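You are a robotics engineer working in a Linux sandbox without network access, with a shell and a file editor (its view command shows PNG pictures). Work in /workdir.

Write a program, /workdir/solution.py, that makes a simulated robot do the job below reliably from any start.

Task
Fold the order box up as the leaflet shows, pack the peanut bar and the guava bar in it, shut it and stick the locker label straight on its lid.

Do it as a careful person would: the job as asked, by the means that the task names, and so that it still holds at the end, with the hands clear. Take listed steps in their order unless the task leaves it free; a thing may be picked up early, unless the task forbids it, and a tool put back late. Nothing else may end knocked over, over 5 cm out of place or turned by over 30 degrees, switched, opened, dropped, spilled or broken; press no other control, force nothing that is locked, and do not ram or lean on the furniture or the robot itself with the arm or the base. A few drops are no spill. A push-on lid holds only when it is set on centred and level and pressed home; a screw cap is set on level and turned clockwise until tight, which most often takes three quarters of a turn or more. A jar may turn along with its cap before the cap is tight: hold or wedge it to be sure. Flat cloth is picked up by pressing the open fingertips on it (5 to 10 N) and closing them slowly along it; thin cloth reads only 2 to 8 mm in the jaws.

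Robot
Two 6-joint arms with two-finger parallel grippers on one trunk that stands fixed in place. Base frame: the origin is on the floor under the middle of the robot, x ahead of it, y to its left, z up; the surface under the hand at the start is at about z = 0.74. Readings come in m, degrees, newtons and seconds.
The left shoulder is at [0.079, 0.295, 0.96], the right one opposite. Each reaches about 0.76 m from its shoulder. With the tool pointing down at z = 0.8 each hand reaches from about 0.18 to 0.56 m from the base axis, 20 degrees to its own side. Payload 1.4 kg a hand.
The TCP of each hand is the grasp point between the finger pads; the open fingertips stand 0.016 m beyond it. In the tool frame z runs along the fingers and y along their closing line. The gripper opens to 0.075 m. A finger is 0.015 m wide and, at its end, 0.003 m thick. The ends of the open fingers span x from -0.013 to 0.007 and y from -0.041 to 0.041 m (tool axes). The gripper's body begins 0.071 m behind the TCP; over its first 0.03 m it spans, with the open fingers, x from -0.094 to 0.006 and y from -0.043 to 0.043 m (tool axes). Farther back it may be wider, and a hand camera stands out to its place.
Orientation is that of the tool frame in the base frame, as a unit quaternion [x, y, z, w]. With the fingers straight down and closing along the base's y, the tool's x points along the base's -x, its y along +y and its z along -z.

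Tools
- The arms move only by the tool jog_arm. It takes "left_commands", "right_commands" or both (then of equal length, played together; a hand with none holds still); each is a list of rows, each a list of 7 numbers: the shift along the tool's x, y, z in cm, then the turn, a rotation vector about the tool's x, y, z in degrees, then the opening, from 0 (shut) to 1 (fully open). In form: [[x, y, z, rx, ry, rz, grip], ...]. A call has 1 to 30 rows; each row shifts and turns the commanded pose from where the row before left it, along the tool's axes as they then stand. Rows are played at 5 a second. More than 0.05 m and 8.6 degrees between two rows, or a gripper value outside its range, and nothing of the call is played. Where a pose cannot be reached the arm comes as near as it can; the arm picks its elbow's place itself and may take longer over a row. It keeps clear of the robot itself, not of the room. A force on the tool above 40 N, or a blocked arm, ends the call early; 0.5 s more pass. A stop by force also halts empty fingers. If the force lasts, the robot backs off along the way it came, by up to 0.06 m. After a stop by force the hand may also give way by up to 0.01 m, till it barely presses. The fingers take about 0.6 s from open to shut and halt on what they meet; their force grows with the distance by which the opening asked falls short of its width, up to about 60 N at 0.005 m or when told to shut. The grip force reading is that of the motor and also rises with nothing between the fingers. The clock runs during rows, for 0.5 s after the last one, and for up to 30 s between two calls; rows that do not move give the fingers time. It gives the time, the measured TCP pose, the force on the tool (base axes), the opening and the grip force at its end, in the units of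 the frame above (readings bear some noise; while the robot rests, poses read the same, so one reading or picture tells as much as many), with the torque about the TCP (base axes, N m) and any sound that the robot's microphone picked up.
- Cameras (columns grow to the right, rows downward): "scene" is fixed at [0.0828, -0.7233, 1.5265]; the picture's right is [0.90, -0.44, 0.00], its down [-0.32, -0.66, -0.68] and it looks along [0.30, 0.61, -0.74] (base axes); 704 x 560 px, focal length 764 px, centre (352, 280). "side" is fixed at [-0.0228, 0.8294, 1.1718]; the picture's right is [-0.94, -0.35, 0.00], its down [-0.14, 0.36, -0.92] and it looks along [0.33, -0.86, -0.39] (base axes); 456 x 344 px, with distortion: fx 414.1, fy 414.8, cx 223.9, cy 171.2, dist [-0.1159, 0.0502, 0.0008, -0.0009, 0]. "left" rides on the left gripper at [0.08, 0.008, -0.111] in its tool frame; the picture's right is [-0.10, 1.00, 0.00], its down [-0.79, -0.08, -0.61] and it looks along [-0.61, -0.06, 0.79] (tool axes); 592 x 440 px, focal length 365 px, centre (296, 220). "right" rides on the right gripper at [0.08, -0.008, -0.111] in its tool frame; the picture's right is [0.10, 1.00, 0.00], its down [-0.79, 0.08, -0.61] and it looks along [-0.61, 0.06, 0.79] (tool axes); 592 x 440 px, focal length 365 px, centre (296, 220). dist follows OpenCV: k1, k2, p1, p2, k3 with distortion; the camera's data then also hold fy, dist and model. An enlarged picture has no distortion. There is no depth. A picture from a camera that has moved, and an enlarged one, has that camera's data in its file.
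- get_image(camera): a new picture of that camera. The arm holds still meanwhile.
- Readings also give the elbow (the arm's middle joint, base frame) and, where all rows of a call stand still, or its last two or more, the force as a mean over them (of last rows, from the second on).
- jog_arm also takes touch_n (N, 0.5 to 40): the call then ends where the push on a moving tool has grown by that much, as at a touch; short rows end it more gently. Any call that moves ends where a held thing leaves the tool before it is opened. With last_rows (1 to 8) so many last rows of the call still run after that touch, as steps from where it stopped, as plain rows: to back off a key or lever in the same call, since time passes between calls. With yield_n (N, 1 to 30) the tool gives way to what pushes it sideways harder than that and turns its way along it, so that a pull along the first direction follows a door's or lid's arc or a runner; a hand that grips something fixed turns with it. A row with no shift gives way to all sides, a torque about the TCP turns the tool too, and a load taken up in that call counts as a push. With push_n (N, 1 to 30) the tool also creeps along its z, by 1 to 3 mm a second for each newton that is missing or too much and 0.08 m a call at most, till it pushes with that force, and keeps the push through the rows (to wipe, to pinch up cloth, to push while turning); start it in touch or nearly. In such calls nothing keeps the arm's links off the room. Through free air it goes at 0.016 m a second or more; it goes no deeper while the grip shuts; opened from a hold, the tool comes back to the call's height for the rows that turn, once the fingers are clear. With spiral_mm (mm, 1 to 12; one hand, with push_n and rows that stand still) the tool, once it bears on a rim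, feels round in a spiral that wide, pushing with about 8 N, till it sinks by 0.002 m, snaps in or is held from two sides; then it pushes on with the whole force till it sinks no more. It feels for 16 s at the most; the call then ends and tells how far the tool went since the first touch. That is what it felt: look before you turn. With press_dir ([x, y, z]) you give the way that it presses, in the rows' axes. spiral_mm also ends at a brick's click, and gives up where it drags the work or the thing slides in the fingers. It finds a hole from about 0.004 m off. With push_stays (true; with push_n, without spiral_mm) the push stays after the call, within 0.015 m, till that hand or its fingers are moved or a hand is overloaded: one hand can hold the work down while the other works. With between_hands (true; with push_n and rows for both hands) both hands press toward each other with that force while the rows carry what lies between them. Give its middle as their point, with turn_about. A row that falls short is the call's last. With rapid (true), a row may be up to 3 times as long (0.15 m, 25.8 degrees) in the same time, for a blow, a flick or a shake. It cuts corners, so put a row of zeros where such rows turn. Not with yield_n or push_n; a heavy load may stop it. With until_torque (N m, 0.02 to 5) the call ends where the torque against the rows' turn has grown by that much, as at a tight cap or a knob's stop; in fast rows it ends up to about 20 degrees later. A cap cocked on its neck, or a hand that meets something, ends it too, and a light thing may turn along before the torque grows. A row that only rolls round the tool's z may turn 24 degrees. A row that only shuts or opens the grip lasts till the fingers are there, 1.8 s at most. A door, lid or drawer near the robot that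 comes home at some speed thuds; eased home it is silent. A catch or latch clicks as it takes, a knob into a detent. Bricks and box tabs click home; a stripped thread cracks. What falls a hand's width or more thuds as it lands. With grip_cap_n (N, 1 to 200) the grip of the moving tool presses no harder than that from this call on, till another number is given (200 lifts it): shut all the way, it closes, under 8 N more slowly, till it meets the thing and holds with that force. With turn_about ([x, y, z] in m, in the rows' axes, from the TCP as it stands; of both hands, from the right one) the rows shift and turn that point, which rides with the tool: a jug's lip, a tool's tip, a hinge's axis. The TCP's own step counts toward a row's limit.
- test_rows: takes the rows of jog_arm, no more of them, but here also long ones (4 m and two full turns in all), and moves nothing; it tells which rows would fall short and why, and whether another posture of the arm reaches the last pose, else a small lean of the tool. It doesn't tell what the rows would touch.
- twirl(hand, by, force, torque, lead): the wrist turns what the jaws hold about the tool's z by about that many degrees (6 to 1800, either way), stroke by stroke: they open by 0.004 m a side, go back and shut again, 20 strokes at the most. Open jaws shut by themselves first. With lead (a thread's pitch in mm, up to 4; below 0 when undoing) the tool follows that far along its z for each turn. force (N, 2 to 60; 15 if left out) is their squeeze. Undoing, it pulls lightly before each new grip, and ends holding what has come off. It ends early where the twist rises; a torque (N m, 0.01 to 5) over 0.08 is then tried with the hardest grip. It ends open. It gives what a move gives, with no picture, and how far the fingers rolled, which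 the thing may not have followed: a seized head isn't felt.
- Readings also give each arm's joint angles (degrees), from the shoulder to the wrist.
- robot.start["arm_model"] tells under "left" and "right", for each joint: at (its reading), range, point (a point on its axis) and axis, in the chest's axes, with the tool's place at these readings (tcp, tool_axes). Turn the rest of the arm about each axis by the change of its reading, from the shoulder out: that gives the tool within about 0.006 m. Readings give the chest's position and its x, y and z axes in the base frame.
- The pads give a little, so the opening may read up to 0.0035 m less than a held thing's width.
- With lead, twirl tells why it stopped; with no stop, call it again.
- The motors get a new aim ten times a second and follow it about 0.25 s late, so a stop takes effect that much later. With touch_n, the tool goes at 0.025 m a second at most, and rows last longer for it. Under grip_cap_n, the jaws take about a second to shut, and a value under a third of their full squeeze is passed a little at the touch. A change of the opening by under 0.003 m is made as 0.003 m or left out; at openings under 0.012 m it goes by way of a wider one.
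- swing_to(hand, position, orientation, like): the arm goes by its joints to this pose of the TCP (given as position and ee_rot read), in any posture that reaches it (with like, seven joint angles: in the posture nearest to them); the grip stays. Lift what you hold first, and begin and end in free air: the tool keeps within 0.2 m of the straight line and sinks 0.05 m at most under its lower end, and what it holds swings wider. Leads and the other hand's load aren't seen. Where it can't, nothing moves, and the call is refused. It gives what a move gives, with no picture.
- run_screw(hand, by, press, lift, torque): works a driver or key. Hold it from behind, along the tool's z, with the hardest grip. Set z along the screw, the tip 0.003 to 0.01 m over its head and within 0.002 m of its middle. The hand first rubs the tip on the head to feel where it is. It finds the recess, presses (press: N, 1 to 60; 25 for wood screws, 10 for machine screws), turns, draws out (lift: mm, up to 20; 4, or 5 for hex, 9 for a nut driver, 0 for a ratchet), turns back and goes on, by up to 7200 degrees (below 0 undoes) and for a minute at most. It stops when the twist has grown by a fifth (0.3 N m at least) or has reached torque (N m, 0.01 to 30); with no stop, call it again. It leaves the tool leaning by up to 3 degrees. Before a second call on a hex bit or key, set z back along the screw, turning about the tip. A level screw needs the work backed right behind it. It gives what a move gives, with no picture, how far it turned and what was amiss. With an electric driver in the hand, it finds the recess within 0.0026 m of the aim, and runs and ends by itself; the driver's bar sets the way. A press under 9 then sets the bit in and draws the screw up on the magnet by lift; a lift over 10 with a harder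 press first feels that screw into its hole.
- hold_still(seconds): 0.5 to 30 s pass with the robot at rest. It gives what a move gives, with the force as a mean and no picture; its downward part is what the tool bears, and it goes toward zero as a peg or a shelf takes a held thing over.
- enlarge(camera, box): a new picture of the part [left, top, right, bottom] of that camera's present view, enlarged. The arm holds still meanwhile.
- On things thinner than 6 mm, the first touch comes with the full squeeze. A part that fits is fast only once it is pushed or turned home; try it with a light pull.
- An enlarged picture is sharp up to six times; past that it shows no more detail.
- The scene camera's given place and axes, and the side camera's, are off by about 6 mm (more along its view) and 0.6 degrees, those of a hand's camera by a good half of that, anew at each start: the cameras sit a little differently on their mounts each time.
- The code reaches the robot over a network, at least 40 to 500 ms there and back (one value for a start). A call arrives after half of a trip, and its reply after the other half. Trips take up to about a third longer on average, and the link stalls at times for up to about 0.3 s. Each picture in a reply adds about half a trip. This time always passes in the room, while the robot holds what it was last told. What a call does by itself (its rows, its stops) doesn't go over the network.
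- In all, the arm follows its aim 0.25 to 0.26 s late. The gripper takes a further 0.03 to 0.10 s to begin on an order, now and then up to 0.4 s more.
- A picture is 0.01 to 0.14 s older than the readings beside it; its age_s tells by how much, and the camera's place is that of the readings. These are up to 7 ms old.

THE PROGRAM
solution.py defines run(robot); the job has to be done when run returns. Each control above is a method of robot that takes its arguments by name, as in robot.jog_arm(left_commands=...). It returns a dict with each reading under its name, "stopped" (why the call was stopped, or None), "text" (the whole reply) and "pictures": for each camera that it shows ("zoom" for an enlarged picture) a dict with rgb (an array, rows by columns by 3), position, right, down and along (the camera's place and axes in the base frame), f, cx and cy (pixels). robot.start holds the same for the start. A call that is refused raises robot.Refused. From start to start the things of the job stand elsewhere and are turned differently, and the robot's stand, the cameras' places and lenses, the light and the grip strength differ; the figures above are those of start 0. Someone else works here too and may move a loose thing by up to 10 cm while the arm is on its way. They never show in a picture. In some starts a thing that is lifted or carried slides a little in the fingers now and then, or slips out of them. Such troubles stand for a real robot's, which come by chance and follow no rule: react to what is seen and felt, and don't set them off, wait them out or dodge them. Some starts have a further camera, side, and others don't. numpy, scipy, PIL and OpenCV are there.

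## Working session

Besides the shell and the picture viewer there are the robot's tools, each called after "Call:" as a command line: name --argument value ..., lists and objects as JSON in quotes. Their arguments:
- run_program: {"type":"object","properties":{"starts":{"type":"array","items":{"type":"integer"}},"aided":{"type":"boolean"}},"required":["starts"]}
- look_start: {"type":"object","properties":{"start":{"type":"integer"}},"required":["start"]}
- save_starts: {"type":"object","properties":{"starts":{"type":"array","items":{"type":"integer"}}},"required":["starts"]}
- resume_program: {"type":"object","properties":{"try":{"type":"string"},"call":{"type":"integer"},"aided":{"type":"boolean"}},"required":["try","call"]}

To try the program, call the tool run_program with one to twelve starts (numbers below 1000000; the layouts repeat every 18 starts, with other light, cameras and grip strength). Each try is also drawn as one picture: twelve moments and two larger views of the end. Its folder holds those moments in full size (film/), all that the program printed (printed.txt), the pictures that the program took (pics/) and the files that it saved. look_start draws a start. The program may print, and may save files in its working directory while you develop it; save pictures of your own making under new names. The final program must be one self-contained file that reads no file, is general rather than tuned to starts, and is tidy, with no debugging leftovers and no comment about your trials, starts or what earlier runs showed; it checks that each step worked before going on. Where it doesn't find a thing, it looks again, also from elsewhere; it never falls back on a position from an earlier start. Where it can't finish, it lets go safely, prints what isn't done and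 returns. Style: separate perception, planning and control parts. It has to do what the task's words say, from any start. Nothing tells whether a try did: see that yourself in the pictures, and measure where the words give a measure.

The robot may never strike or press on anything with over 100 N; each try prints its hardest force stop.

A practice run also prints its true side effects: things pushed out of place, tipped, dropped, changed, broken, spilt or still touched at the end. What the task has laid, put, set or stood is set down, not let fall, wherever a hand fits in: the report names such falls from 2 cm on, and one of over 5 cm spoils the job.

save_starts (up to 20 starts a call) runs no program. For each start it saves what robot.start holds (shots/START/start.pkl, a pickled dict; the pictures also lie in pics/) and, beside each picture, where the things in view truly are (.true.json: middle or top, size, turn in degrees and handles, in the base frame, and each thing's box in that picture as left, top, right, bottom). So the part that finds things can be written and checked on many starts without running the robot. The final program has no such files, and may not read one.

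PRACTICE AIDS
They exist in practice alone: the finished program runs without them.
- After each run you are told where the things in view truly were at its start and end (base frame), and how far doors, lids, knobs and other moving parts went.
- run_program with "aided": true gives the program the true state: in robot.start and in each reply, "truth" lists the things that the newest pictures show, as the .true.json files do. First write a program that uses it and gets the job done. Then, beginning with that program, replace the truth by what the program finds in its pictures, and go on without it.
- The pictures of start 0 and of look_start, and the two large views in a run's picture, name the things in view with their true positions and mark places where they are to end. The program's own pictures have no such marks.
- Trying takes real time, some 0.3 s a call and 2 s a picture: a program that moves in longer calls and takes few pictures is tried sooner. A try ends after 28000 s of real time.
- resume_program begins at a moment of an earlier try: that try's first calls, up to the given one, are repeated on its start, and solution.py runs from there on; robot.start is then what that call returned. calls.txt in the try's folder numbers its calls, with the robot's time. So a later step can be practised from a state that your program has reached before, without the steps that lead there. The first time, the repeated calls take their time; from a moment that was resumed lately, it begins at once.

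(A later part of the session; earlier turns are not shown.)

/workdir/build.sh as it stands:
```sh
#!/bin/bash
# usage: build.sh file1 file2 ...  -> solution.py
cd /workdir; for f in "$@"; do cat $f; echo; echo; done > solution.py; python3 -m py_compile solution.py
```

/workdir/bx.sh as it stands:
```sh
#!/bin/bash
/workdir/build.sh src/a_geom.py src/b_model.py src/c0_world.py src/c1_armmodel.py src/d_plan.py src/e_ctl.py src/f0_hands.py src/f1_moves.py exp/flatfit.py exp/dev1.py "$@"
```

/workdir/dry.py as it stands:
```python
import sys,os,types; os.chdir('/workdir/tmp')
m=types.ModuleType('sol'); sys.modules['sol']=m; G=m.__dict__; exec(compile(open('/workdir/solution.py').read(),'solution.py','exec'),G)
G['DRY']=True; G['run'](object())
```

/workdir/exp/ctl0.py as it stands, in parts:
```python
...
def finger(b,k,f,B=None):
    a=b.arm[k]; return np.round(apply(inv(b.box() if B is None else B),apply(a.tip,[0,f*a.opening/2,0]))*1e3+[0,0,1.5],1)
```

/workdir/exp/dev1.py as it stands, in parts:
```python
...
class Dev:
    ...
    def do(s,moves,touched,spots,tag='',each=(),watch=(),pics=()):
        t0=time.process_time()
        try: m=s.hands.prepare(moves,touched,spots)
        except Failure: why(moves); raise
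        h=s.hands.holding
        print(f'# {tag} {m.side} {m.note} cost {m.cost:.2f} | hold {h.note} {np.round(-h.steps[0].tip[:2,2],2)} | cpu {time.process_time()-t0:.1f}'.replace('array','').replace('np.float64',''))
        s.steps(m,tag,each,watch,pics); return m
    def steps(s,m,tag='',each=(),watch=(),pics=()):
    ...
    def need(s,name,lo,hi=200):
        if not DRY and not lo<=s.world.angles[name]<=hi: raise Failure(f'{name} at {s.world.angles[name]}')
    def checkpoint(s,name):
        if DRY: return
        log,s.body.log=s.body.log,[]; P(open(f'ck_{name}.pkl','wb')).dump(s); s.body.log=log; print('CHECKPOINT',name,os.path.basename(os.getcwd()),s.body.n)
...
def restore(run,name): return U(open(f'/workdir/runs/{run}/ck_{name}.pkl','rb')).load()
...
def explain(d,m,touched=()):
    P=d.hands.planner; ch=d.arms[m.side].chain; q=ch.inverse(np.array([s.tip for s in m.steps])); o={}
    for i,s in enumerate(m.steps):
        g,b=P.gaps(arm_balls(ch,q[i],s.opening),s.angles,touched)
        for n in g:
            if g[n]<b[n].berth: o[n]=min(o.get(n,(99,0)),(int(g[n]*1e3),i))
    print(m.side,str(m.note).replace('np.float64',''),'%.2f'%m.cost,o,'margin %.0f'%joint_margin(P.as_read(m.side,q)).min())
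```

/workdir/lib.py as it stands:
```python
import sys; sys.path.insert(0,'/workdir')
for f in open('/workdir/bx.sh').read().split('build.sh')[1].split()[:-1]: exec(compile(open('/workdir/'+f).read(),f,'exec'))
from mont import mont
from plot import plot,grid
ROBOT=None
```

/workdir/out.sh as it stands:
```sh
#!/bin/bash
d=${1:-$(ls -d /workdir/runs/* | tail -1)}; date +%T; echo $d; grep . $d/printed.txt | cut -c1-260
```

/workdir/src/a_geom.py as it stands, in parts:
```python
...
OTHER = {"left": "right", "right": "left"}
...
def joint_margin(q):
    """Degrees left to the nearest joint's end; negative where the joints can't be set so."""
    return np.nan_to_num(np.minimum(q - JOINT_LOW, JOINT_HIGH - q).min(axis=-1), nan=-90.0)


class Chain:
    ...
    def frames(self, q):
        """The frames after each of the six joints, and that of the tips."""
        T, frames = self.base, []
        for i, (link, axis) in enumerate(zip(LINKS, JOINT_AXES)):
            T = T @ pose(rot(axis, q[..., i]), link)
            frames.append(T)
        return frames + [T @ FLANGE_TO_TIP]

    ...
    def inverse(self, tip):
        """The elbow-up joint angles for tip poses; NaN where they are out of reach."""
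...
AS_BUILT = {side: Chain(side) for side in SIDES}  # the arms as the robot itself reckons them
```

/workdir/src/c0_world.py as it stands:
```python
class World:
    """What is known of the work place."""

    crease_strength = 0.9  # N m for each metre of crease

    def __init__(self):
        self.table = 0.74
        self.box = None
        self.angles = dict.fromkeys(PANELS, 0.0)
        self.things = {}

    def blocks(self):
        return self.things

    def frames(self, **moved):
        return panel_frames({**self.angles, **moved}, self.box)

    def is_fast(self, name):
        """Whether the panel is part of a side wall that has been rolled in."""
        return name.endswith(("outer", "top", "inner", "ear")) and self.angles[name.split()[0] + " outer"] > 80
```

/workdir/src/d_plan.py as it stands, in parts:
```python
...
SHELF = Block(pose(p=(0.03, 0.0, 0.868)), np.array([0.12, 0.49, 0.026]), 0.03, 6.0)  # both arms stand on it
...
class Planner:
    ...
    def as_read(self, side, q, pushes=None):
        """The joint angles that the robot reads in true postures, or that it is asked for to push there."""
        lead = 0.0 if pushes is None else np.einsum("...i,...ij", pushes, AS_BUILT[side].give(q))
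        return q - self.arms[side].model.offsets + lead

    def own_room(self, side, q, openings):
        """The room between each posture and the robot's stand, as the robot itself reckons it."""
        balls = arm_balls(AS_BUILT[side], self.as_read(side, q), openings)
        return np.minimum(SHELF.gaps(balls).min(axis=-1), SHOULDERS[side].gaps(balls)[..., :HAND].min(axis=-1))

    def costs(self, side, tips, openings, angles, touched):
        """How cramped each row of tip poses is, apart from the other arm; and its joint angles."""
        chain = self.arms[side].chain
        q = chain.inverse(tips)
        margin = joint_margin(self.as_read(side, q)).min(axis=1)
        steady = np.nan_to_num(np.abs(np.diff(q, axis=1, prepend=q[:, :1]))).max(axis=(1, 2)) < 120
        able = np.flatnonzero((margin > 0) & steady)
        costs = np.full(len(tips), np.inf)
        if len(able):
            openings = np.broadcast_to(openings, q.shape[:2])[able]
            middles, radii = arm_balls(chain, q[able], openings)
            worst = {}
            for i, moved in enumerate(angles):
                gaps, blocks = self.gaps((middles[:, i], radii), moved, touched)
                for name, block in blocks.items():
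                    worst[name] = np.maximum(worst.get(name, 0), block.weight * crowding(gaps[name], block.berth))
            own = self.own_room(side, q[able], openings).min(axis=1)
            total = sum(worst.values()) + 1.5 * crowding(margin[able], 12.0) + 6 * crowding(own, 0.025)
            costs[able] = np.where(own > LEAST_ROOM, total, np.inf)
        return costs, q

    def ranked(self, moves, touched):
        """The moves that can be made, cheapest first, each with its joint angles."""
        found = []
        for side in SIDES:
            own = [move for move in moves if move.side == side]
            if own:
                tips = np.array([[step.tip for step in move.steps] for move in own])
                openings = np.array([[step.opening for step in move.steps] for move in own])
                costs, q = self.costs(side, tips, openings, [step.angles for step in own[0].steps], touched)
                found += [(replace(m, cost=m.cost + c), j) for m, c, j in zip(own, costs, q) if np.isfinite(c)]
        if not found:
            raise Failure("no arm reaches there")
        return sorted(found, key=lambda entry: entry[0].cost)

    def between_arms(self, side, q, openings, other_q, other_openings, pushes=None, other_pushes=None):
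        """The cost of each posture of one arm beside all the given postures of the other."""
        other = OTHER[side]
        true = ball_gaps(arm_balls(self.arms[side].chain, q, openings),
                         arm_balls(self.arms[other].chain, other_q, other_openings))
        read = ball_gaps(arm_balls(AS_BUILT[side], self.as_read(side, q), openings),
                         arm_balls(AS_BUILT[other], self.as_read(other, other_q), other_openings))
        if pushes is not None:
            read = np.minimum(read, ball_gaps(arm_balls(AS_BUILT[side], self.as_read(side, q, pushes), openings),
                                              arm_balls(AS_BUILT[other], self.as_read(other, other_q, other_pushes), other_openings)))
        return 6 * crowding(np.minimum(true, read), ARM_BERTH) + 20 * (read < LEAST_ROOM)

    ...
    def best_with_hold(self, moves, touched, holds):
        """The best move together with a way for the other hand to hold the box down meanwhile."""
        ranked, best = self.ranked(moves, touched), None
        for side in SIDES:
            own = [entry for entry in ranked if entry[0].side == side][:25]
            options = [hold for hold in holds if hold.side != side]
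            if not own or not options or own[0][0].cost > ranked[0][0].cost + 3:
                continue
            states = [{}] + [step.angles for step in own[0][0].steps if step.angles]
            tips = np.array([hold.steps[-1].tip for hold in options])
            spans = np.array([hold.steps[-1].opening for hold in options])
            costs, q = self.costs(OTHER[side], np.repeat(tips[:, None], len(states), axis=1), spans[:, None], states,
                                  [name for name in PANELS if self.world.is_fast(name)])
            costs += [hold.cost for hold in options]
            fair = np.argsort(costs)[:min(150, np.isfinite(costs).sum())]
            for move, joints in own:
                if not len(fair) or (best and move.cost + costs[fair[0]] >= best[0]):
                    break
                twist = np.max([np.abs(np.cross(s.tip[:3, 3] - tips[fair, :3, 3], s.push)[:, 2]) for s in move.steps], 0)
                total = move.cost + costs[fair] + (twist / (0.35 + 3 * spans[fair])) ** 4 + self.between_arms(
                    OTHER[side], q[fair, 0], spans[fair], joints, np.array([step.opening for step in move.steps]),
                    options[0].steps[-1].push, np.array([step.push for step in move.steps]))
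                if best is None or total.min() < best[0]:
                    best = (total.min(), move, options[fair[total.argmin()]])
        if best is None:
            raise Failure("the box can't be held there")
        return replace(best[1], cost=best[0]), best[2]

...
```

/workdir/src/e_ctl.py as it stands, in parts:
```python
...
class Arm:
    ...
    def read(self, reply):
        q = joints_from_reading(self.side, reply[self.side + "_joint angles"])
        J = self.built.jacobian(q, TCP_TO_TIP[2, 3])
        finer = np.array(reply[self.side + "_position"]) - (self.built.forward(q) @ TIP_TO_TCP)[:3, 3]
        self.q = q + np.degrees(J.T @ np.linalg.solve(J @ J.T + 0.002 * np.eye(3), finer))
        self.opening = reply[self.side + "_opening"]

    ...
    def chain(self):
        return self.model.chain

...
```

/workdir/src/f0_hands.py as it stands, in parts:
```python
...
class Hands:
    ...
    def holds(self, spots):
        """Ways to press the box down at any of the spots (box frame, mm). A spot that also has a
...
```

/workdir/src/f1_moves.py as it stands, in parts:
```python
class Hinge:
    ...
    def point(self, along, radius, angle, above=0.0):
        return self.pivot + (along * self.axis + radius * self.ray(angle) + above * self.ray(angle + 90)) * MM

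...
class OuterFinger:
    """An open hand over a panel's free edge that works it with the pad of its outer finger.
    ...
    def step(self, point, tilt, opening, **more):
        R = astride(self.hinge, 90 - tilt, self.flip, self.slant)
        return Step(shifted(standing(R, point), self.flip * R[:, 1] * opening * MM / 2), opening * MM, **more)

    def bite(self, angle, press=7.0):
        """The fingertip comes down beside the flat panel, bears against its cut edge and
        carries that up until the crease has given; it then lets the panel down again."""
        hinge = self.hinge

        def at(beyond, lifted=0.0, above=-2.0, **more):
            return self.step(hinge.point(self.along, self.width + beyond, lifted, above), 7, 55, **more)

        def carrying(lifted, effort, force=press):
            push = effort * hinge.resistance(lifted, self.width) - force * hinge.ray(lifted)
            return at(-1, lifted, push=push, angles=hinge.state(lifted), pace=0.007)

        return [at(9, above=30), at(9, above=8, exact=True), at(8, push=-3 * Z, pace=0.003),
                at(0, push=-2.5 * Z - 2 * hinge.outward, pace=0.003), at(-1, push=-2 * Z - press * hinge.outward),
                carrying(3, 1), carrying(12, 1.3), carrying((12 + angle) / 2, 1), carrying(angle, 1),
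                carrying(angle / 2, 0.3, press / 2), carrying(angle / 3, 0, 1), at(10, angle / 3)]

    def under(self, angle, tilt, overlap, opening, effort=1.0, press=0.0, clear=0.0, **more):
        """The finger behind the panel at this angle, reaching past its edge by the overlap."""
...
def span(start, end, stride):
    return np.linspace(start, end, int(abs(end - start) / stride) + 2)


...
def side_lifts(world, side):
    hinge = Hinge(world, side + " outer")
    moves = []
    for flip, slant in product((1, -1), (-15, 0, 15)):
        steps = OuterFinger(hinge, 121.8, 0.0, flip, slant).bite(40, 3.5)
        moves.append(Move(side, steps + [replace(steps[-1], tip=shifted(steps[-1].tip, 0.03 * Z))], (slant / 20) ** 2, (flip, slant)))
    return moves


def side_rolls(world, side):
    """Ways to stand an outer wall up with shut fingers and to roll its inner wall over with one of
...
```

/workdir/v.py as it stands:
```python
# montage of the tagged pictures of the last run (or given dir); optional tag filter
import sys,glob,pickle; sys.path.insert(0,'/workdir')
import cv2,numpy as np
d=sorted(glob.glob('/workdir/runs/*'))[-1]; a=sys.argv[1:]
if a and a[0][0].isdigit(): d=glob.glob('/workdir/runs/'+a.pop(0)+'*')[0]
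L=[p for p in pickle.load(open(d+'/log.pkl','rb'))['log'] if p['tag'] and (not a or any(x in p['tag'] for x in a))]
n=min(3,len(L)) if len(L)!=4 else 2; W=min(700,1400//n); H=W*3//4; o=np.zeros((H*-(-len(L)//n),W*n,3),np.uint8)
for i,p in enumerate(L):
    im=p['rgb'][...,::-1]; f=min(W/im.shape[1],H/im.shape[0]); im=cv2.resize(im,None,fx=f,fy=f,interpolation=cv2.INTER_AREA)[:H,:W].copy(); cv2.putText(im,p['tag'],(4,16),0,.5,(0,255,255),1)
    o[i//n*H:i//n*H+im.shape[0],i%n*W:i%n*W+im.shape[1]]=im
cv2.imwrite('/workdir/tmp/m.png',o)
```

```bash
cd /workdir
cat > exp/e22.py <<'E'
def main(robot):
    global D
    d=D=restore('050_start4','re'); w=d.world; H=d.hands
    k='left'; W=[k+' outer',k+' top',k+' inner']
    d.do(side_lifts(w,k),W,[(-10,-30,1.5,0),(-10,-50,1.5,0),(-10,-30,1.5,90)],'lift',watch=W); d.need(W[0],8); d.checkpoint('lift')
    d.do(side_rolls(w,k),W+[k+' front ear',k+' back ear'],[(-10,-30,1.5,0),(-10,-50,1.5,0),(-10,-30,1.5,90),(10,-190,1.5,0)],'roll',(4,6,7,8,9,10,11,12,13,14),W+['back'],(-8,-3))
    d.checkpoint('roll')
E
./bx.sh exp/e22.py; python3 dry.py
```

```text
# lift left (-1, -15) cost 1.26 | hold (-10, -30, 1.5, 90) [-0.5  -0.02] | cpu 0.4
# roll left (-1, 24, 0) cost 2.15 | hold (10, -190, 1.5, 0) [ 0.01 -0.17] | cpu 0.4
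```

Call:
resume_program --try "050_start4" --call 140 --aided true

```text
start 4: the program ran to its end; ended at 481 s after 4 calls; force stops 0; side effects: ob box is still touched; picture: runs/051_start4/film.png
truly, at the start (base frame, m): order box middle [0.365, 0.065, 0.741], turned -96.0 degrees; peanut bar middle [0.58, 0.353, 0.748], turned 123.0 degrees; order box inside top [0.369, 0.064, 0.743], turned -96.0 degrees; guava bar middle [0.319, 0.309, 0.748], turned 105.0 degrees; locker label middle [0.524, -0.265, 0.815], turned -123.0 degrees; order box right front ear middle [0.269, -0.04, 0.741], turned to -0.0 degrees (shut 90.0, open 0.0); order box right outer wall middle [0.352, -0.057, 0.741], turned to -0.0 degrees (shut 90.0, open 0.0); order box right wall top middle [0.348, -0.089, 0.741], turned to 0.0 degrees (shut 90.0, open 0.0); order box right inner wall middle [0.345, -0.121, 0.741], turned to 0.0 degrees (shut 90.0, open 0.0); order box front wall middle [0.281, 0.074, 0.741], turned to 0.0 degrees (shut 90.0, open 0.0); order box left front ear middle [0.294, 0.188, 0.741], turned to -0.0 degrees (shut 90.0, open 0.0); order box left inner wall middle [0.386, 0.25, 0.741], turned to 0.0 degrees (shut 90.0, open 0.0); order box left wall top middle [0.382, 0.219, 0.741], turned to 0.0 degrees (shut 90.0, open 0.0); order box left outer wall middle [0.379, 0.186, 0.741], turned to -0.0 degrees (shut 90.0, open 0.0); order box right back ear middle [0.436, -0.059, 0.741], turned to 0.0 degrees (shut 90.0, open 0.0); order box back wall middle [0.45, 0.055, 0.741], turned to -0.0 degrees (shut 90.0, open 0.0)
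truly, at the end (base frame, m): order box middle [0.354, 0.002, 0.741], turned -88.0 degrees; peanut bar middle [0.58, 0.353, 0.748], turned 123.0 degrees; order box inside top [0.358, 0.003, 0.743], turned -88.0 degrees; guava bar middle [0.319, 0.309, 0.748], turned 105.0 degrees; locker label middle [0.524, -0.265, 0.815], turned -123.0 degrees; order box front wall middle [0.293, 0.0, 0.77], turned to 81.8 degrees (shut 90.0, open 0.0); order box right front ear middle [0.321, -0.09, 0.772], turned to 86.3 degrees (shut 90.0, open 0.0); order box right back ear middle [0.394, -0.09, 0.773], turned to 81.5 degrees (shut 90.0, open 0.0); order box back wall middle [0.414, 0.005, 0.77], turned to 81.1 degrees (shut 90.0, open 0.0); order box left lid wing middle [0.415, 0.108, 0.855], turned to 0.0 degrees (shut 90.0, open 0.0); order box right outer wall middle [0.358, -0.12, 0.742], turned to 0.0 degrees (shut 90.0, open 0.0); order box tuck flap middle [0.419, 0.005, 0.934], turned to 1.5 degrees (shut 90.0, open 0.0); order box left front ear middle [0.314, 0.091, 0.772], turned to 90.4 degrees (shut 90.0, open 0.0); order box right wall top middle [0.359, -0.152, 0.742], turned to -0.2 degrees (shut 90.0, open 0.0); order box right lid wing middle [0.403, -0.086, 0.855], turned to 68.1 degrees (shut 90.0, open 0.0); order box lid middle [0.419, 0.005, 0.854], turned to 8.5 degrees (shut 90.0, open 0.0)
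truly, parts that move: order box right front ear turns from 90 (shut) to 0 (open) degrees: -0 at the start, -0 to 86.3 on the way, 86.3 at the end; order box right outer wall turns from 90 (shut) to 0 (open) degrees: -0 at the start, -0 to -0 on the way, 0 at the end; order box right wall top turns from 90 (shut) to 0 (open) degrees: 0 at the start, -0.2 to 0 on the way, -0.2 at the end; order box right inner wall turns from 90 (shut) to 0 (open) degrees: 0 at the start, 0 to 0.2 on the way, 0.2 at the end; order box front wall turns from 90 (shut) to 0 (open) degrees: 0 at the start, 0 to 92.4 on the way, 81.8 at the end; order box left front ear turns from 90 (shut) to 0 (open) degrees: -0 at the start, -0 to 90.5 on the way, 90.4 at the end; order box left inner wall turns from 90 (shut) to 0 (open) degrees: 0 at the start, 0 to 0 on the way, -0 at the end; order box left wall top turns from 90 (shut) to 0 (open) degrees: 0 at the start, 0 to 0 on the way, -0 at the end
```

```bash
cd /workdir && ./out.sh; python3 v.py
```

```text
07:52:12
/workdir/runs/051_start4
  >> 143 right hand out of reach, approached as far as the arm can: row 11 (row 11: the arm would meet the robot's body; short by 0.019 m and 3.0 degrees)
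  why 41 left (-1, 0) step 8 [-19.  23.  22.  43.  -6. -22.] shelf 1 87
  why 34 left (-1, -15) step 2 [-16.  22.  47.   6.  -1. -19.] shelf 0 54
  why 23 left (-1, 15) step 8 [-17.  37.   5.  61. -11. -17.] shelf 4 123
EXC Failure('a move ended early: out of reach') [('main', 1365), ('do', 1291), ('prepare', 818), ('take_hold', 807), ('follow', 678), ('_play', 699)]Traceback (most recent call last):
  File "/workdir/v.py", line 7, in <module>
    n=min(3,len(L)) if len(L)!=4 else 2; W=min(700,1400//n); H=W*3//4; o=np.zeros((H*-(-len(L)//n),W*n,3),np.uint8)
                                                   ~~~~^^~
ZeroDivisionError: integer division or modulo by zero
```

```bash
cd /workdir && python3 - <<'E'
R=lambda a,b:globals().__setitem__('s',s.replace(a,b)) if a in s else print('MISSING',a)
s=open('src/d_plan.py').read()
R("def own_room(self, side, q, openings):","def own_room(self, side, q, openings, pushes=None):")
R("self.as_read(side, q), openings)\n        return np.minimum(SHELF","self.as_read(side, q, pushes), openings)\n        return np.minimum(SHELF")
R("def costs(self, side, tips, openings, angles, touched):","def costs(self, side, tips, openings, pushes, angles, touched):")
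R("margin = joint_margin(self.as_read(side, q)).min(axis=1)","margin = np.minimum(joint_margin(self.as_read(side, q)), joint_margin(self.as_read(side, q, pushes)) + 3).min(axis=1)")
R("self.own_room(side, q[able], openings).min","self.own_room(side, q[able], openings, pushes[able]).min")
R("costs, q = self.costs(side, tips, openings, [step","pushes = np.array([[step.push for step in move.steps] for move in own])\n                costs, q = self.costs(side, tips, openings, pushes, [step")
R("            costs, q = self.costs(OTHER[side], np.repeat(tips[:, None], len(states), axis=1), spans[:, None], states,","            pushes = np.array([[hold.steps[-1].push] for hold in options])\n            costs, q = self.costs(OTHER[side], np.repeat(tips[:, None], len(states), axis=1), spans[:, None], pushes, states,")
open('src/d_plan.py','w').write(s)
E
./bx.sh exp/e22.py; python3 dry.py; cat > tmp/x.py <<'E'
exec(open('/workdir/lib.py').read())
D=d=restore('050_start4','re'); w=d.world; H=d.hands;k='left'; W=[k+' outer',k+' top',k+' inner']
m,h=H.planner.best_with_hold(side_lifts(w,k),W,H.holds([(-10,-30,1.5,0),(-10,-50,1.5,0),(-10,-30,1.5,90)])); q=d.arms['right'].chain.inverse(h.steps[-1].tip); print(q,H.planner.as_read('right',q,h.steps[-1].push),H.planner.own_room('right',q,.06,h.steps[-1].push)); explain(d,h); print(h.steps[-1].tip)
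qq=H.planner.as_read('right',q,h.steps[-1].push); print([np.round(f[:3,3],3) for f in AS_BUILT['right'].frames(qq)])
E
python3 tmp/x.py
```

```text
# lift left (-1, -15) cost 1.53 | hold (-10, -30, 1.5, 90) [-0.34 -0.01] | cpu 0.4
# roll left (-1, 24, 0) cost 2.15 | hold (10, -190, 1.5, 0) [ 0.01 -0.17] | cpu 0.4
[ 44.066   38.8238  16.6318  19.8963 -12.7087  40.1453] [ 44.419   44.6349  20.2508  28.4819 -11.9525  38.0753] 0.02592739511000291
right (-10, -30, 1.5, 90) 0.15 {'right wing': (9, 0), 'tuck': (5, 1), 'right front ear': (7, 2)} margin 52
[[-0.939  -0.0396  0.3418  0.3442]
 [-0.0372  0.9992  0.0135 -0.0283]
 [-0.342   0.     -0.9397  0.7451]
 [ 0.      0.      0.      1.    ]]
[array([ 0.06, -0.3 ,  0.96]), array([ 0.074, -0.286,  0.96 ]), array([ 0.207, -0.156,  1.148]), array([ 0.32 , -0.045,  0.951]), array([ 0.317, -0.048,  0.878]), array([ 0.317, -0.048,  0.878]), array([ 0.292, -0.088,  0.696])]
```

Call:
resume_program --try "050_start4" --call 140 --aided true

```text
start 4: the program ran to its end; ended at 498 s after 9 calls; force stops 0; side effects: ob box is still touched; ob box right dust is still touched; picture: runs/052_start4/film.png
truly, at the start (base frame, m): order box middle [0.365, 0.065, 0.741], turned -96.0 degrees; peanut bar middle [0.58, 0.353, 0.748], turned 123.0 degrees; order box inside top [0.369, 0.064, 0.743], turned -96.0 degrees; guava bar middle [0.319, 0.309, 0.748], turned 105.0 degrees; locker label middle [0.524, -0.265, 0.815], turned -123.0 degrees; order box right front ear middle [0.269, -0.04, 0.741], turned to -0.0 degrees (shut 90.0, open 0.0); order box right outer wall middle [0.352, -0.057, 0.741], turned to -0.0 degrees (shut 90.0, open 0.0); order box right wall top middle [0.348, -0.089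, 0.741], turned to 0.0 degrees (shut 90.0, open 0.0); order box right inner wall middle [0.345, -0.121, 0.741], turned to 0.0 degrees (shut 90.0, open 0.0); order box front wall middle [0.281, 0.074, 0.741], turned to 0.0 degrees (shut 90.0, open 0.0); order box left front ear middle [0.294, 0.188, 0.741], turned to -0.0 degrees (shut 90.0, open 0.0); order box left inner wall middle [0.386, 0.25, 0.741], turned to 0.0 degrees (shut 90.0, open 0.0); order box left wall top middle [0.382, 0.219, 0.741], turned to 0.0 degrees (shut 90.0, open 0.0); order box left outer wall middle [0.379, 0.186, 0.741], turned to -0.0 degrees (shut 90.0, open 0.0); order box right back ear middle [0.436, -0.059, 0.741], turned to 0.0 degrees (shut 90.0, open 0.0); order box back wall middle [0.45, 0.055, 0.741], turned to -0.0 degrees (shut 90.0, open 0.0)
truly, at the end (base frame, m): order box middle [0.353, 0.002, 0.741], turned -88.0 degrees; peanut bar middle [0.58, 0.353, 0.748], turned 123.0 degrees; order box inside top [0.357, 0.002, 0.743], turned -88.0 degrees; guava bar middle [0.319, 0.309, 0.748], turned 105.0 degrees; locker label middle [0.524, -0.265, 0.815], turned -123.0 degrees; order box front wall middle [0.293, 0.0, 0.77], turned to 81.8 degrees (shut 90.0, open 0.0); order box right front ear middle [0.321, -0.091, 0.772], turned to 86.3 degrees (shut 90.0, open 0.0); order box left inner wall middle [0.346, 0.188, 0.742], turned to -0.0 degrees (shut 90.0, open 0.0); order box right back ear middle [0.393, -0.09, 0.773], turned to 81.5 degrees (shut 90.0, open 0.0); order box back wall middle [0.414, 0.004, 0.77], turned to 80.7 degrees (shut 90.0, open 0.0); order box left wall top middle [0.347, 0.157, 0.742], turned to -0.0 degrees (shut 90.0, open 0.0); order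 box right outer wall middle [0.358, -0.12, 0.742], turned to 0.0 degrees (shut 90.0, open 0.0); order box left outer wall middle [0.348, 0.124, 0.742], turned to 0.1 degrees (shut 90.0, open 0.0); order box left front ear middle [0.314, 0.09, 0.772], turned to 90.4 degrees (shut 90.0, open 0.0); order box left back ear middle [0.386, 0.097, 0.773], turned to 81.1 degrees (shut 90.0, open 0.0); order box left lid wing middle [0.416, 0.108, 0.855], turned to 0.1 degrees (shut 90.0, open 0.0)
truly, parts that move: order box right front ear turns from 90 (shut) to 0 (open) degrees: -0 at the start, -0 to 86.3 on the way, 86.3 at the end; order box right outer wall turns from 90 (shut) to 0 (open) degrees: -0 at the start, -0 to -0 on the way, 0 at the end; order box right wall top turns from 90 (shut) to 0 (open) degrees: 0 at the start, -0.2 to 0 on the way, -0.2 at the end; order box right inner wall turns from 90 (shut) to 0 (open) degrees: 0 at the start, 0 to 0.2 on the way, 0.2 at the end; order box front wall turns from 90 (shut) to 0 (open) degrees: 0 at the start, 0 to 81.8 on the way, 81.8 at the end; order box left front ear turns from 90 (shut) to 0 (open) degrees: -0 at the start, -0 to 90.4 on the way, 90.4 at the end; order box left inner wall turns from 90 (shut) to 0 (open) degrees: 0 at the start, 0 to 0 on the way, -0 at the end; order box left wall top turns from 90 (shut) to 0 (open) degrees: 0 at the start, 0 to 0 on the way, -0 at the end
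```

```bash
cd /workdir && ./out.sh; python3 v.py
```

```text
07:53:19
/workdir/runs/052_start4
# lift left (-1, -15) cost 1.53 | hold (-10, -30, 1.5, 90) [-0.34 -0.01] | cpu 0.3
149 498s lift12 box 353,2,2.3 front=82 back=81 lid=8? tuck=2? lfe=90 lbe=81 rfe=86 rbe=82 rw=68? | l 0,192,64 e0,-3,1 w[-0. 1.2 -0.2] o54.5
EXC Failure('left outer at 0.1') [('main', 1367), ('need', 1313)]Traceback (most recent call last):
  File "/workdir/v.py", line 7, in <module>
    n=min(3,len(L)) if len(L)!=4 else 2; W=min(700,1400//n); H=W*3//4; o=np.zeros((H*-(-len(L)//n),W*n,3),np.uint8)
                                                   ~~~~^^~
ZeroDivisionError: integer division or modulo by zero
```

```bash
cd /workdir && cat > exp/e23.py <<'E'
def main(robot):
    global D
    d=D=restore('050_start4','re'); w=d.world; H=d.hands
    k='left'; W=[k+' outer',k+' top',k+' inner']; d.cams=['left']
    d.do(side_lifts(w,k),W,[(-10,-30,1.5,0),(-10,-50,1.5,0),(-10,-30,1.5,90)],'lift',each=True,watch=W,pics=(2,4,5,6))
E
./bx.sh exp/e23.py
```

```text
(no output)
```

Call:
resume_program --try "050_start4" --call 140 --aided true

```text
start 4: the program ran to its end; ended at 505 s after 21 calls; force stops 0; side effects: ob box is still touched; ob box right dust is still touched; picture: runs/053_start4/film.png
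truly, at the start (base frame, m): order box middle [0.365, 0.065, 0.741], turned -96.0 degrees; peanut bar middle [0.58, 0.353, 0.748], turned 123.0 degrees; order box inside top [0.369, 0.064, 0.743], turned -96.0 degrees; guava bar middle [0.319, 0.309, 0.748], turned 105.0 degrees; locker label middle [0.524, -0.265, 0.815], turned -123.0 degrees; order box right front ear middle [0.269, -0.04, 0.741], turned to -0.0 degrees (shut 90.0, open 0.0); order box right outer wall middle [0.352, -0.057, 0.741], turned to -0.0 degrees (shut 90.0, open 0.0); order box right wall top middle [0.348, -0.089, 0.741], turned to 0.0 degrees (shut 90.0, open 0.0); order box right inner wall middle [0.345, -0.121, 0.741], turned to 0.0 degrees (shut 90.0, open 0.0); order box front wall middle [0.281, 0.074, 0.741], turned to 0.0 degrees (shut 90.0, open 0.0); order box left front ear middle [0.294, 0.188, 0.741], turned to -0.0 degrees (shut 90.0, open 0.0); order box left inner wall middle [0.386, 0.25, 0.741], turned to 0.0 degrees (shut 90.0, open 0.0); order box left wall top middle [0.382, 0.219, 0.741], turned to 0.0 degrees (shut 90.0, open 0.0); order box left outer wall middle [0.379, 0.186, 0.741], turned to -0.0 degrees (shut 90.0, open 0.0); order box right back ear middle [0.436, -0.059, 0.741], turned to 0.0 degrees (shut 90.0, open 0.0); order box back wall middle [0.45, 0.055, 0.741], turned to -0.0 degrees (shut 90.0, open 0.0)
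truly, at the end (base frame, m): order box middle [0.353, 0.002, 0.741], turned -88.0 degrees; peanut bar middle [0.58, 0.353, 0.748], turned 123.0 degrees; order box inside top [0.357, 0.002, 0.743], turned -88.0 degrees; guava bar middle [0.319, 0.309, 0.748], turned 105.0 degrees; locker label middle [0.524, -0.265, 0.815], turned -123.0 degrees; order box front wall middle [0.293, 0.0, 0.77], turned to 81.8 degrees (shut 90.0, open 0.0); order box right front ear middle [0.321, -0.091, 0.772], turned to 86.3 degrees (shut 90.0, open 0.0); order box left inner wall middle [0.346, 0.188, 0.743], turned to 1.1 degrees (shut 90.0, open 0.0); order box right back ear middle [0.393, -0.09, 0.773], turned to 81.5 degrees (shut 90.0, open 0.0); order box back wall middle [0.414, 0.004, 0.77], turned to 80.5 degrees (shut 90.0, open 0.0); order box left wall top middle [0.347, 0.157, 0.742], turned to 1.0 degrees (shut 90.0, open 0.0); order box right outer wall middle [0.358, -0.121, 0.742], turned to 0.0 degrees (shut 90.0, open 0.0); order box left outer wall middle [0.348, 0.124, 0.742], turned to 0.1 degrees (shut 90.0, open 0.0); order box left front ear middle [0.314, 0.09, 0.772], turned to 90.4 degrees (shut 90.0, open 0.0); order box left back ear middle [0.386, 0.097, 0.773], turned to 81.1 degrees (shut 90.0, open 0.0); order box left lid wing middle [0.416, 0.108, 0.855], turned to 0.0 degrees (shut 90.0, open 0.0)
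truly, parts that move: order box right front ear turns from 90 (shut) to 0 (open) degrees: -0 at the start, -0 to 86.3 on the way, 86.3 at the end; order box right outer wall turns from 90 (shut) to 0 (open) degrees: -0 at the start, -0 to -0 on the way, 0 at the end; order box right wall top turns from 90 (shut) to 0 (open) degrees: 0 at the start, -0.2 to 0 on the way, -0.2 at the end; order box right inner wall turns from 90 (shut) to 0 (open) degrees: 0 at the start, 0 to 0.2 on the way, 0.2 at the end; order box front wall turns from 90 (shut) to 0 (open) degrees: 0 at the start, 0 to 81.8 on the way, 81.8 at the end; order box left front ear turns from 90 (shut) to 0 (open) degrees: -0 at the start, -0 to 90.4 on the way, 90.4 at the end; order box left inner wall turns from 90 (shut) to 0 (open) degrees: 0 at the start, 0 to 1.1 on the way, 1.1 at the end; order box left wall top turns from 90 (shut) to 0 (open) degrees: 0 at the start, 0 to 1 on the way, 1 at the end
```

```bash
cd /workdir && ./out.sh | sed 's/front=.*lbe=81//; s/rfe.*rw=68?//'; python3 v.py
```

```text
07:54:33
/workdir/runs/053_start4
# lift left (-1, -15) cost 1.53 | hold (-10, -30, 1.5, 90) [-0.34 -0.01] | cpu 0.3
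146 487s lift1 box 353,2,2.3  rfe=86 rbe=82 rw=67? | l -1,198,12 e-1,1,-2 w[-0.5 0.3 1.6] o54.5
148 489s lift2 box 353,2,2.3  rfe=86 rbe=82 rw=67? | l -5,199,4 e-5,3,1 w[ 0.7 -0.9 -5.7] o54.5
149 491s lift3 box 353,2,2.3  rfe=86 rbe=82 rw=67? | l -7,198,3 e-7,10,-0 w[ 1. -4.2 -5.7] o54.7
151 492s lift4 box 353,2,2.3  rfe=86 rbe=82 rw=67? | l -7,197,3 e-7,10,-0 w[ 1.2 -5.7 -5.3] o54.7
153 493s lift5 box 353,2,2.1  lo=2 rfe=86 rbe=82 rw=67? | l -7,185,9 e-6,-2,-1 w[ 0.8 -3.3 0.3] o54.7
155 495s lift6 box 353,2,2.1  lt=1 li=1 rfe=86 rbe=82 rw=67? | l 7,171,35 e8,-13,7 w[-0.1 -1.6 -1.6] o54.5
156 497s lift7 box 353,2,2.1  lt=1 li=1 rfe=86 rbe=82 rw=67? | l 3,162,60 e5,-13,4 w[-0.3 -0.7 -0.7] o54.5
157 499s lift8 box 353,2,2.1  lt=1 li=1 rfe=86 rbe=82 rw=67? | l 0,146,83 e2,-14,2 w[-0.2 -0.1 -0.3] o54.5
158 501s lift9 box 353,2,2.1  lt=1 li=1 rfe=86 rbe=82 rw=67? | l -2,172,46 e-1,-8,1 w[ 0.3 0.3 -0.3] o54.5
159 502s lift10 box 353,2,2.1  lt=1 li=1 rfe=86 rbe=82 rw=67? | l -4,178,32 e-3,-6,1 w[ 0.5 0.7 -0.6] o54.5
160 504s lift11 box 353,2,2.1  lt=1 li=1 rfe=86 rbe=82 rw=67? | l -3,192,35 e-2,-2,2 w[ 0.5 0.8 -1.6] o54.5
161 505s lift12 box 353,2,2.1  lt=1 li=1 rfe=86 rbe=82 rw=67? | l -2,192,64 e-1,-2,1 w[ 0.2 0.9 -0.5] o54.5
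```

```bash
cd /workdir && python3 - <<'E'
R=lambda a,b:globals().__setitem__('s',s.replace(a,b)) if a in s else print('MISSING',a)
s=open('src/f1_moves.py').read()
R('''        return [at(9, above=30), at(9, above=8, exact=True), at(8, push=-3 * Z, pace=0.003),
                at(0, push=-2.5 * Z - 2 * hinge.outward, pace=0.003), at(-1, push=-2 * Z - press * hinge.outward),
''','''        return [at(8, above=30), at(8, above=8, exact=True), at(7, push=-2.5 * Z, pace=0.003),
                at(0, push=-1.5 * Z - 9 * hinge.outward), at(-1, push=-1.5 * Z - 9 * hinge.outward),
                at(-1, push=-1.5 * Z - press * hinge.outward),
''')
R("(slant / 20) ** 2, (flip, slant)","(slant / 10) ** 2, (flip, slant)")
open('src/f1_moves.py','w').write(s)
E
sed -i "s/'lift',watch=W/'lift',each=(2,4,5,6,7,9),watch=W/" exp/e22.py; ./bx.sh exp/e22.py
```

```text
(no output)
```

Call:
resume_program --try "050_start4" --call 140 --aided true

```text
start 4: the program ran to its end; ended at 502 s after 13 calls; force stops 0; side effects: ob box is still touched; ob box right dust is still touched; picture: runs/054_start4/film.png
truly, at the start (base frame, m): order box middle [0.365, 0.065, 0.741], turned -96.0 degrees; peanut bar middle [0.58, 0.353, 0.748], turned 123.0 degrees; order box inside top [0.369, 0.064, 0.743], turned -96.0 degrees; guava bar middle [0.319, 0.309, 0.748], turned 105.0 degrees; locker label middle [0.524, -0.265, 0.815], turned -123.0 degrees; order box right front ear middle [0.269, -0.04, 0.741], turned to -0.0 degrees (shut 90.0, open 0.0); order box right outer wall middle [0.352, -0.057, 0.741], turned to -0.0 degrees (shut 90.0, open 0.0); order box right wall top middle [0.348, -0.089, 0.741], turned to 0.0 degrees (shut 90.0,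 open 0.0); order box right inner wall middle [0.345, -0.121, 0.741], turned to 0.0 degrees (shut 90.0, open 0.0); order box front wall middle [0.281, 0.074, 0.741], turned to 0.0 degrees (shut 90.0, open 0.0); order box left front ear middle [0.294, 0.188, 0.741], turned to -0.0 degrees (shut 90.0, open 0.0); order box left inner wall middle [0.386, 0.25, 0.741], turned to 0.0 degrees (shut 90.0, open 0.0); order box left wall top middle [0.382, 0.219, 0.741], turned to 0.0 degrees (shut 90.0, open 0.0); order box left outer wall middle [0.379, 0.186, 0.741], turned to -0.0 degrees (shut 90.0, open 0.0); order box right back ear middle [0.436, -0.059, 0.741], turned to 0.0 degrees (shut 90.0, open 0.0); order box back wall middle [0.45, 0.055, 0.741], turned to -0.0 degrees (shut 90.0, open 0.0)
truly, at the end (base frame, m): order box middle [0.353, 0.002, 0.741], turned -88.0 degrees; peanut bar middle [0.58, 0.353, 0.748], turned 123.0 degrees; order box inside top [0.357, 0.002, 0.743], turned -88.0 degrees; guava bar middle [0.319, 0.309, 0.748], turned 105.0 degrees; locker label middle [0.524, -0.265, 0.815], turned -123.0 degrees; order box front wall middle [0.293, 0.0, 0.77], turned to 81.8 degrees (shut 90.0, open 0.0); order box right front ear middle [0.321, -0.091, 0.772], turned to 86.3 degrees (shut 90.0, open 0.0); order box left inner wall middle [0.346, 0.188, 0.742], turned to -0.5 degrees (shut 90.0, open 0.0); order box right back ear middle [0.393, -0.09, 0.773], turned to 81.5 degrees (shut 90.0, open 0.0); order box back wall middle [0.414, 0.004, 0.77], turned to 80.9 degrees (shut 90.0, open 0.0); order box left wall top middle [0.347, 0.157, 0.742], turned to -0.4 degrees (shut 90.0, open 0.0); order box right outer wall middle [0.358, -0.12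, 0.742], turned to 0.0 degrees (shut 90.0, open 0.0); order box left outer wall middle [0.348, 0.124, 0.742], turned to 0.6 degrees (shut 90.0, open 0.0); order box left front ear middle [0.314, 0.09, 0.772], turned to 90.4 degrees (shut 90.0, open 0.0); order box left back ear middle [0.386, 0.097, 0.773], turned to 81.1 degrees (shut 90.0, open 0.0); order box left lid wing middle [0.415, 0.108, 0.855], turned to 0.0 degrees (shut 90.0, open 0.0)
truly, parts that move: order box right front ear turns from 90 (shut) to 0 (open) degrees: -0 at the start, -0 to 86.3 on the way, 86.3 at the end; order box right outer wall turns from 90 (shut) to 0 (open) degrees: -0 at the start, -0 to -0 on the way, 0 at the end; order box right wall top turns from 90 (shut) to 0 (open) degrees: 0 at the start, -0.2 to 0 on the way, -0.2 at the end; order box right inner wall turns from 90 (shut) to 0 (open) degrees: 0 at the start, 0 to 0.2 on the way, 0.2 at the end; order box front wall turns from 90 (shut) to 0 (open) degrees: 0 at the start, 0 to 81.8 on the way, 81.8 at the end; order box left front ear turns from 90 (shut) to 0 (open) degrees: -0 at the start, -0 to 90.4 on the way, 90.4 at the end; order box left inner wall turns from 90 (shut) to 0 (open) degrees: 0 at the start, -0.5 to 4.1 on the way, -0.5 at the end; order box left wall top turns from 90 (shut) to 0 (open) degrees: 0 at the start, -0.4 to 4.6 on the way, -0.4 at the end
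```

```bash
cd /workdir && ./out.sh | sed 's/lid=.*tuck=..//; s/rfe.*rw=6..//'; python3 v.py
```

```text
07:55:50
/workdir/runs/054_start4
# lift left (-1, -15) cost 3.21 | hold (-10, -30, 1.5, 90) [-0.34 -0.01] | cpu 0.3
147 489s lift2 box 353,2,2.4 front=82 back=81  lfe=90 lbe=81  | l -4,198,4 e-5,3,1 w[ 0.7 -0.9 -5.1] o54.5
148 491s lift4 box 353,2,2.3 front=82 back=81  lfe=90 lbe=81  | l -6,183,5 e-6,-4,2 w[ 1.4 -8.5 -4.4] o55.2
149 493s lift5 box 353,2,2.3 front=82 back=81  lfe=90 lbe=81  | l -6,185,4 e-6,-2,1 w[ 1.3 -3.4 -4. ] o54.7
150 494s lift6 box 353,2,2.3 front=82 back=81  lfe=90 lbe=81 lo=2  | l -6,185,9 e-6,-2,-0 w[ 0.8 -2.9 0.2] o54.7
151 495s lift7 box 353,2,2.3 front=82 back=81  lfe=90 lbe=81 lo=6 lt=5 li=4  | l -6,183,28 e-6,-1,-1 w[ 0.6 -2.8 0.5] o54.7
152 498s lift9 box 353,2,2.3 front=82 back=81  lfe=90 lbe=81  | l 1,147,83 e2,-12,2 w[-0.4 -0.2 -0.1] o54.5
153 502s lift13 box 353,2,2.1 front=82 back=81  lfe=90 lbe=81  | l -2,193,64 e-1,-2,1 w[ 0.2 0.9 -0.5] o54.5
EXC Failure('left outer at 0.6') [('main', 1368), ('need', 1314)]Traceback (most recent call last):
  File "/workdir/v.py", line 7, in <module>
    n=min(3,len(L)) if len(L)!=4 else 2; W=min(700,1400//n); H=W*3//4; o=np.zeros((H*-(-len(L)//n),W*n,3),np.uint8)
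                                                   ~~~~^^~
ZeroDivisionError: integer division or modulo by zero
```

```bash
cd /workdir && python3 - <<'E'
R=lambda a,b:globals().__setitem__('s',s.replace(a,b)) if a in s else print('MISSING',a)
s=open('src/f1_moves.py').read()
R('''                carrying(3, 1), carrying(12, 1.3), carrying((12 + angle) / 2, 1), carrying(angle, 1),
                carrying(angle / 2, 0.3, press / 2), carrying(angle / 3, 0, 1), at(10, angle / 3)]''','''                *(carrying(a, min(1.2, a / 12)) for a in span(3, angle, 11)),
                carrying(angle / 2, 0.3, press / 2), carrying(angle / 3, 0, 0), at(10, angle / 3)]''')
R('''        steps = OuterFinger(hinge, 121.8, 0.0, flip, slant).bite(40, 3.5)
''','''        finger = OuterFinger(hinge, 121.8, 0.0, flip, slant)
        steps = finger.bite(11, 5.0)
        steps += [finger.step(hinge.point(0, 121.8 + beyond, 0, above), 25, 55, push=push, pace=0.004)
                  for beyond, above, push in ((10, 6, 0 * Z), (8, -2, -2 * Z), (-10, -2, -Z - 5 * hinge.outward), (-14, 5, -1 * hinge.outward))]
        steps += [finger.under(a, 30, 22, 55, e) for a, e in ((25, 1), (45, 1), (65, 1), (45, 0.5), (25, 0))]
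        steps += [finger.under(25, 30, 22, 55, 0, clear=30)]
''')
open('src/f1_moves.py','w').write(s)
E
sed -i "s/'lift',each=(2,4,5,6,7,9)/'lift',each=(4,7,10,12,13,14,15,17)/" exp/e22.py; ./bx.sh exp/e22.py; python3 dry.py
```

```text
# lift left (-1, 0) cost 0.91 | hold (-10, -30, 1.5, 90) [-0.34 -0.01] | cpu 0.5
# roll left (-1, 24, 0) cost 2.15 | hold (10, -190, 1.5, 0) [ 0.01 -0.17] | cpu 0.4
```

Call:
resume_program --try "050_start4" --call 140 --aided true

```text
start 4: the program ran to its end; ended at 546 s after 33 calls; force stops 0; side effects: ob box right inner is still touched; ob box left inner is still touched; picture: runs/055_start4/film.png
truly, at the start (base frame, m): order box middle [0.365, 0.065, 0.741], turned -96.0 degrees; peanut bar middle [0.58, 0.353, 0.748], turned 123.0 degrees; order box inside top [0.369, 0.064, 0.743], turned -96.0 degrees; guava bar middle [0.319, 0.309, 0.748], turned 105.0 degrees; locker label middle [0.524, -0.265, 0.815], turned -123.0 degrees; order box right front ear middle [0.269, -0.04, 0.741], turned to -0.0 degrees (shut 90.0, open 0.0); order box right outer wall middle [0.352, -0.057, 0.741], turned to -0.0 degrees (shut 90.0, open 0.0); order box right wall top middle [0.348, -0.089, 0.741], turned to 0.0 degrees (shut 90.0, open 0.0); order box right inner wall middle [0.345, -0.121, 0.741], turned to 0.0 degrees (shut 90.0, open 0.0); order box front wall middle [0.281, 0.074, 0.741], turned to 0.0 degrees (shut 90.0, open 0.0); order box left front ear middle [0.294, 0.188, 0.741], turned to -0.0 degrees (shut 90.0, open 0.0); order box left inner wall middle [0.386, 0.25, 0.741], turned to 0.0 degrees (shut 90.0, open 0.0); order box left wall top middle [0.382, 0.219, 0.741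], turned to 0.0 degrees (shut 90.0, open 0.0); order box left outer wall middle [0.379, 0.186, 0.741], turned to -0.0 degrees (shut 90.0, open 0.0); order box right back ear middle [0.436, -0.059, 0.741], turned to 0.0 degrees (shut 90.0, open 0.0); order box back wall middle [0.45, 0.055, 0.741], turned to -0.0 degrees (shut 90.0, open 0.0)
truly, at the end (base frame, m): order box middle [0.353, 0.002, 0.742], turned -88.0 degrees; peanut bar middle [0.58, 0.353, 0.748], turned 123.0 degrees; order box inside top [0.357, 0.002, 0.743], turned -88.0 degrees; guava bar middle [0.319, 0.309, 0.748], turned 105.0 degrees; locker label middle [0.524, -0.265, 0.815], turned -123.0 degrees; order box right inner wall middle [0.36, -0.185, 0.741], turned to 0.2 degrees (shut 90.0, open 0.0); order box left inner wall middle [0.35, 0.101, 0.804], turned to 71.9 degrees (shut 90.0, open 0.0); order box right wall top middle [0.359, -0.153, 0.741], turned to -0.2 degrees (shut 90.0, open 0.0); order box left front ear middle [0.314, 0.091, 0.773], turned to 87.0 degrees (shut 90.0, open 0.0); order box left wall top middle [0.349, 0.128, 0.793], turned to 36.7 degrees (shut 90.0, open 0.0); order box right outer wall middle [0.358, -0.121, 0.742], turned to -0.0 degrees (shut 90.0, open 0.0); order box left outer wall middle [0.349, 0.112, 0.765], turned to 54.9 degrees (shut 90.0, open 0.0); order box left back ear middle [0.386, 0.097, 0.773], turned to 81.2 degrees (shut 90.0, open 0.0); order box left lid wing middle [0.415, 0.107, 0.855], turned to 0.0 degrees (shut 90.0, open 0.0); order box right back ear middle [0.393, -0.091, 0.773], turned to 81.5 degrees (shut 90.0, open 0.0); order box right front ear middle [0.321, -0.091, 0.773], turned to 86.2 degrees (shut 90.0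, open 0.0)
truly, parts that move: order box right front ear turns from 90 (shut) to 0 (open) degrees: -0 at the start, -0 to 86.3 on the way, 86.2 at the end; order box right outer wall turns from 90 (shut) to 0 (open) degrees: -0 at the start, -0 to 4.1 on the way, -0 at the end; order box right wall top turns from 90 (shut) to 0 (open) degrees: 0 at the start, -0.2 to 0 on the way, -0.2 at the end; order box right inner wall turns from 90 (shut) to 0 (open) degrees: 0 at the start, 0 to 0.2 on the way, 0.2 at the end; order box front wall turns from 90 (shut) to 0 (open) degrees: 0 at the start, 0 to 81.8 on the way, 81.5 at the end; order box left front ear turns from 90 (shut) to 0 (open) degrees: -0 at the start, -0 to 111.3 on the way, 87 at the end; order box left inner wall turns from 90 (shut) to 0 (open) degrees: 0 at the start, 0 to 120 on the way, 71.9 at the end; order box left wall top turns from 90 (shut) to 0 (open) degrees: 0 at the start, 0 to 67.7 on the way, 36.7 at the end
```

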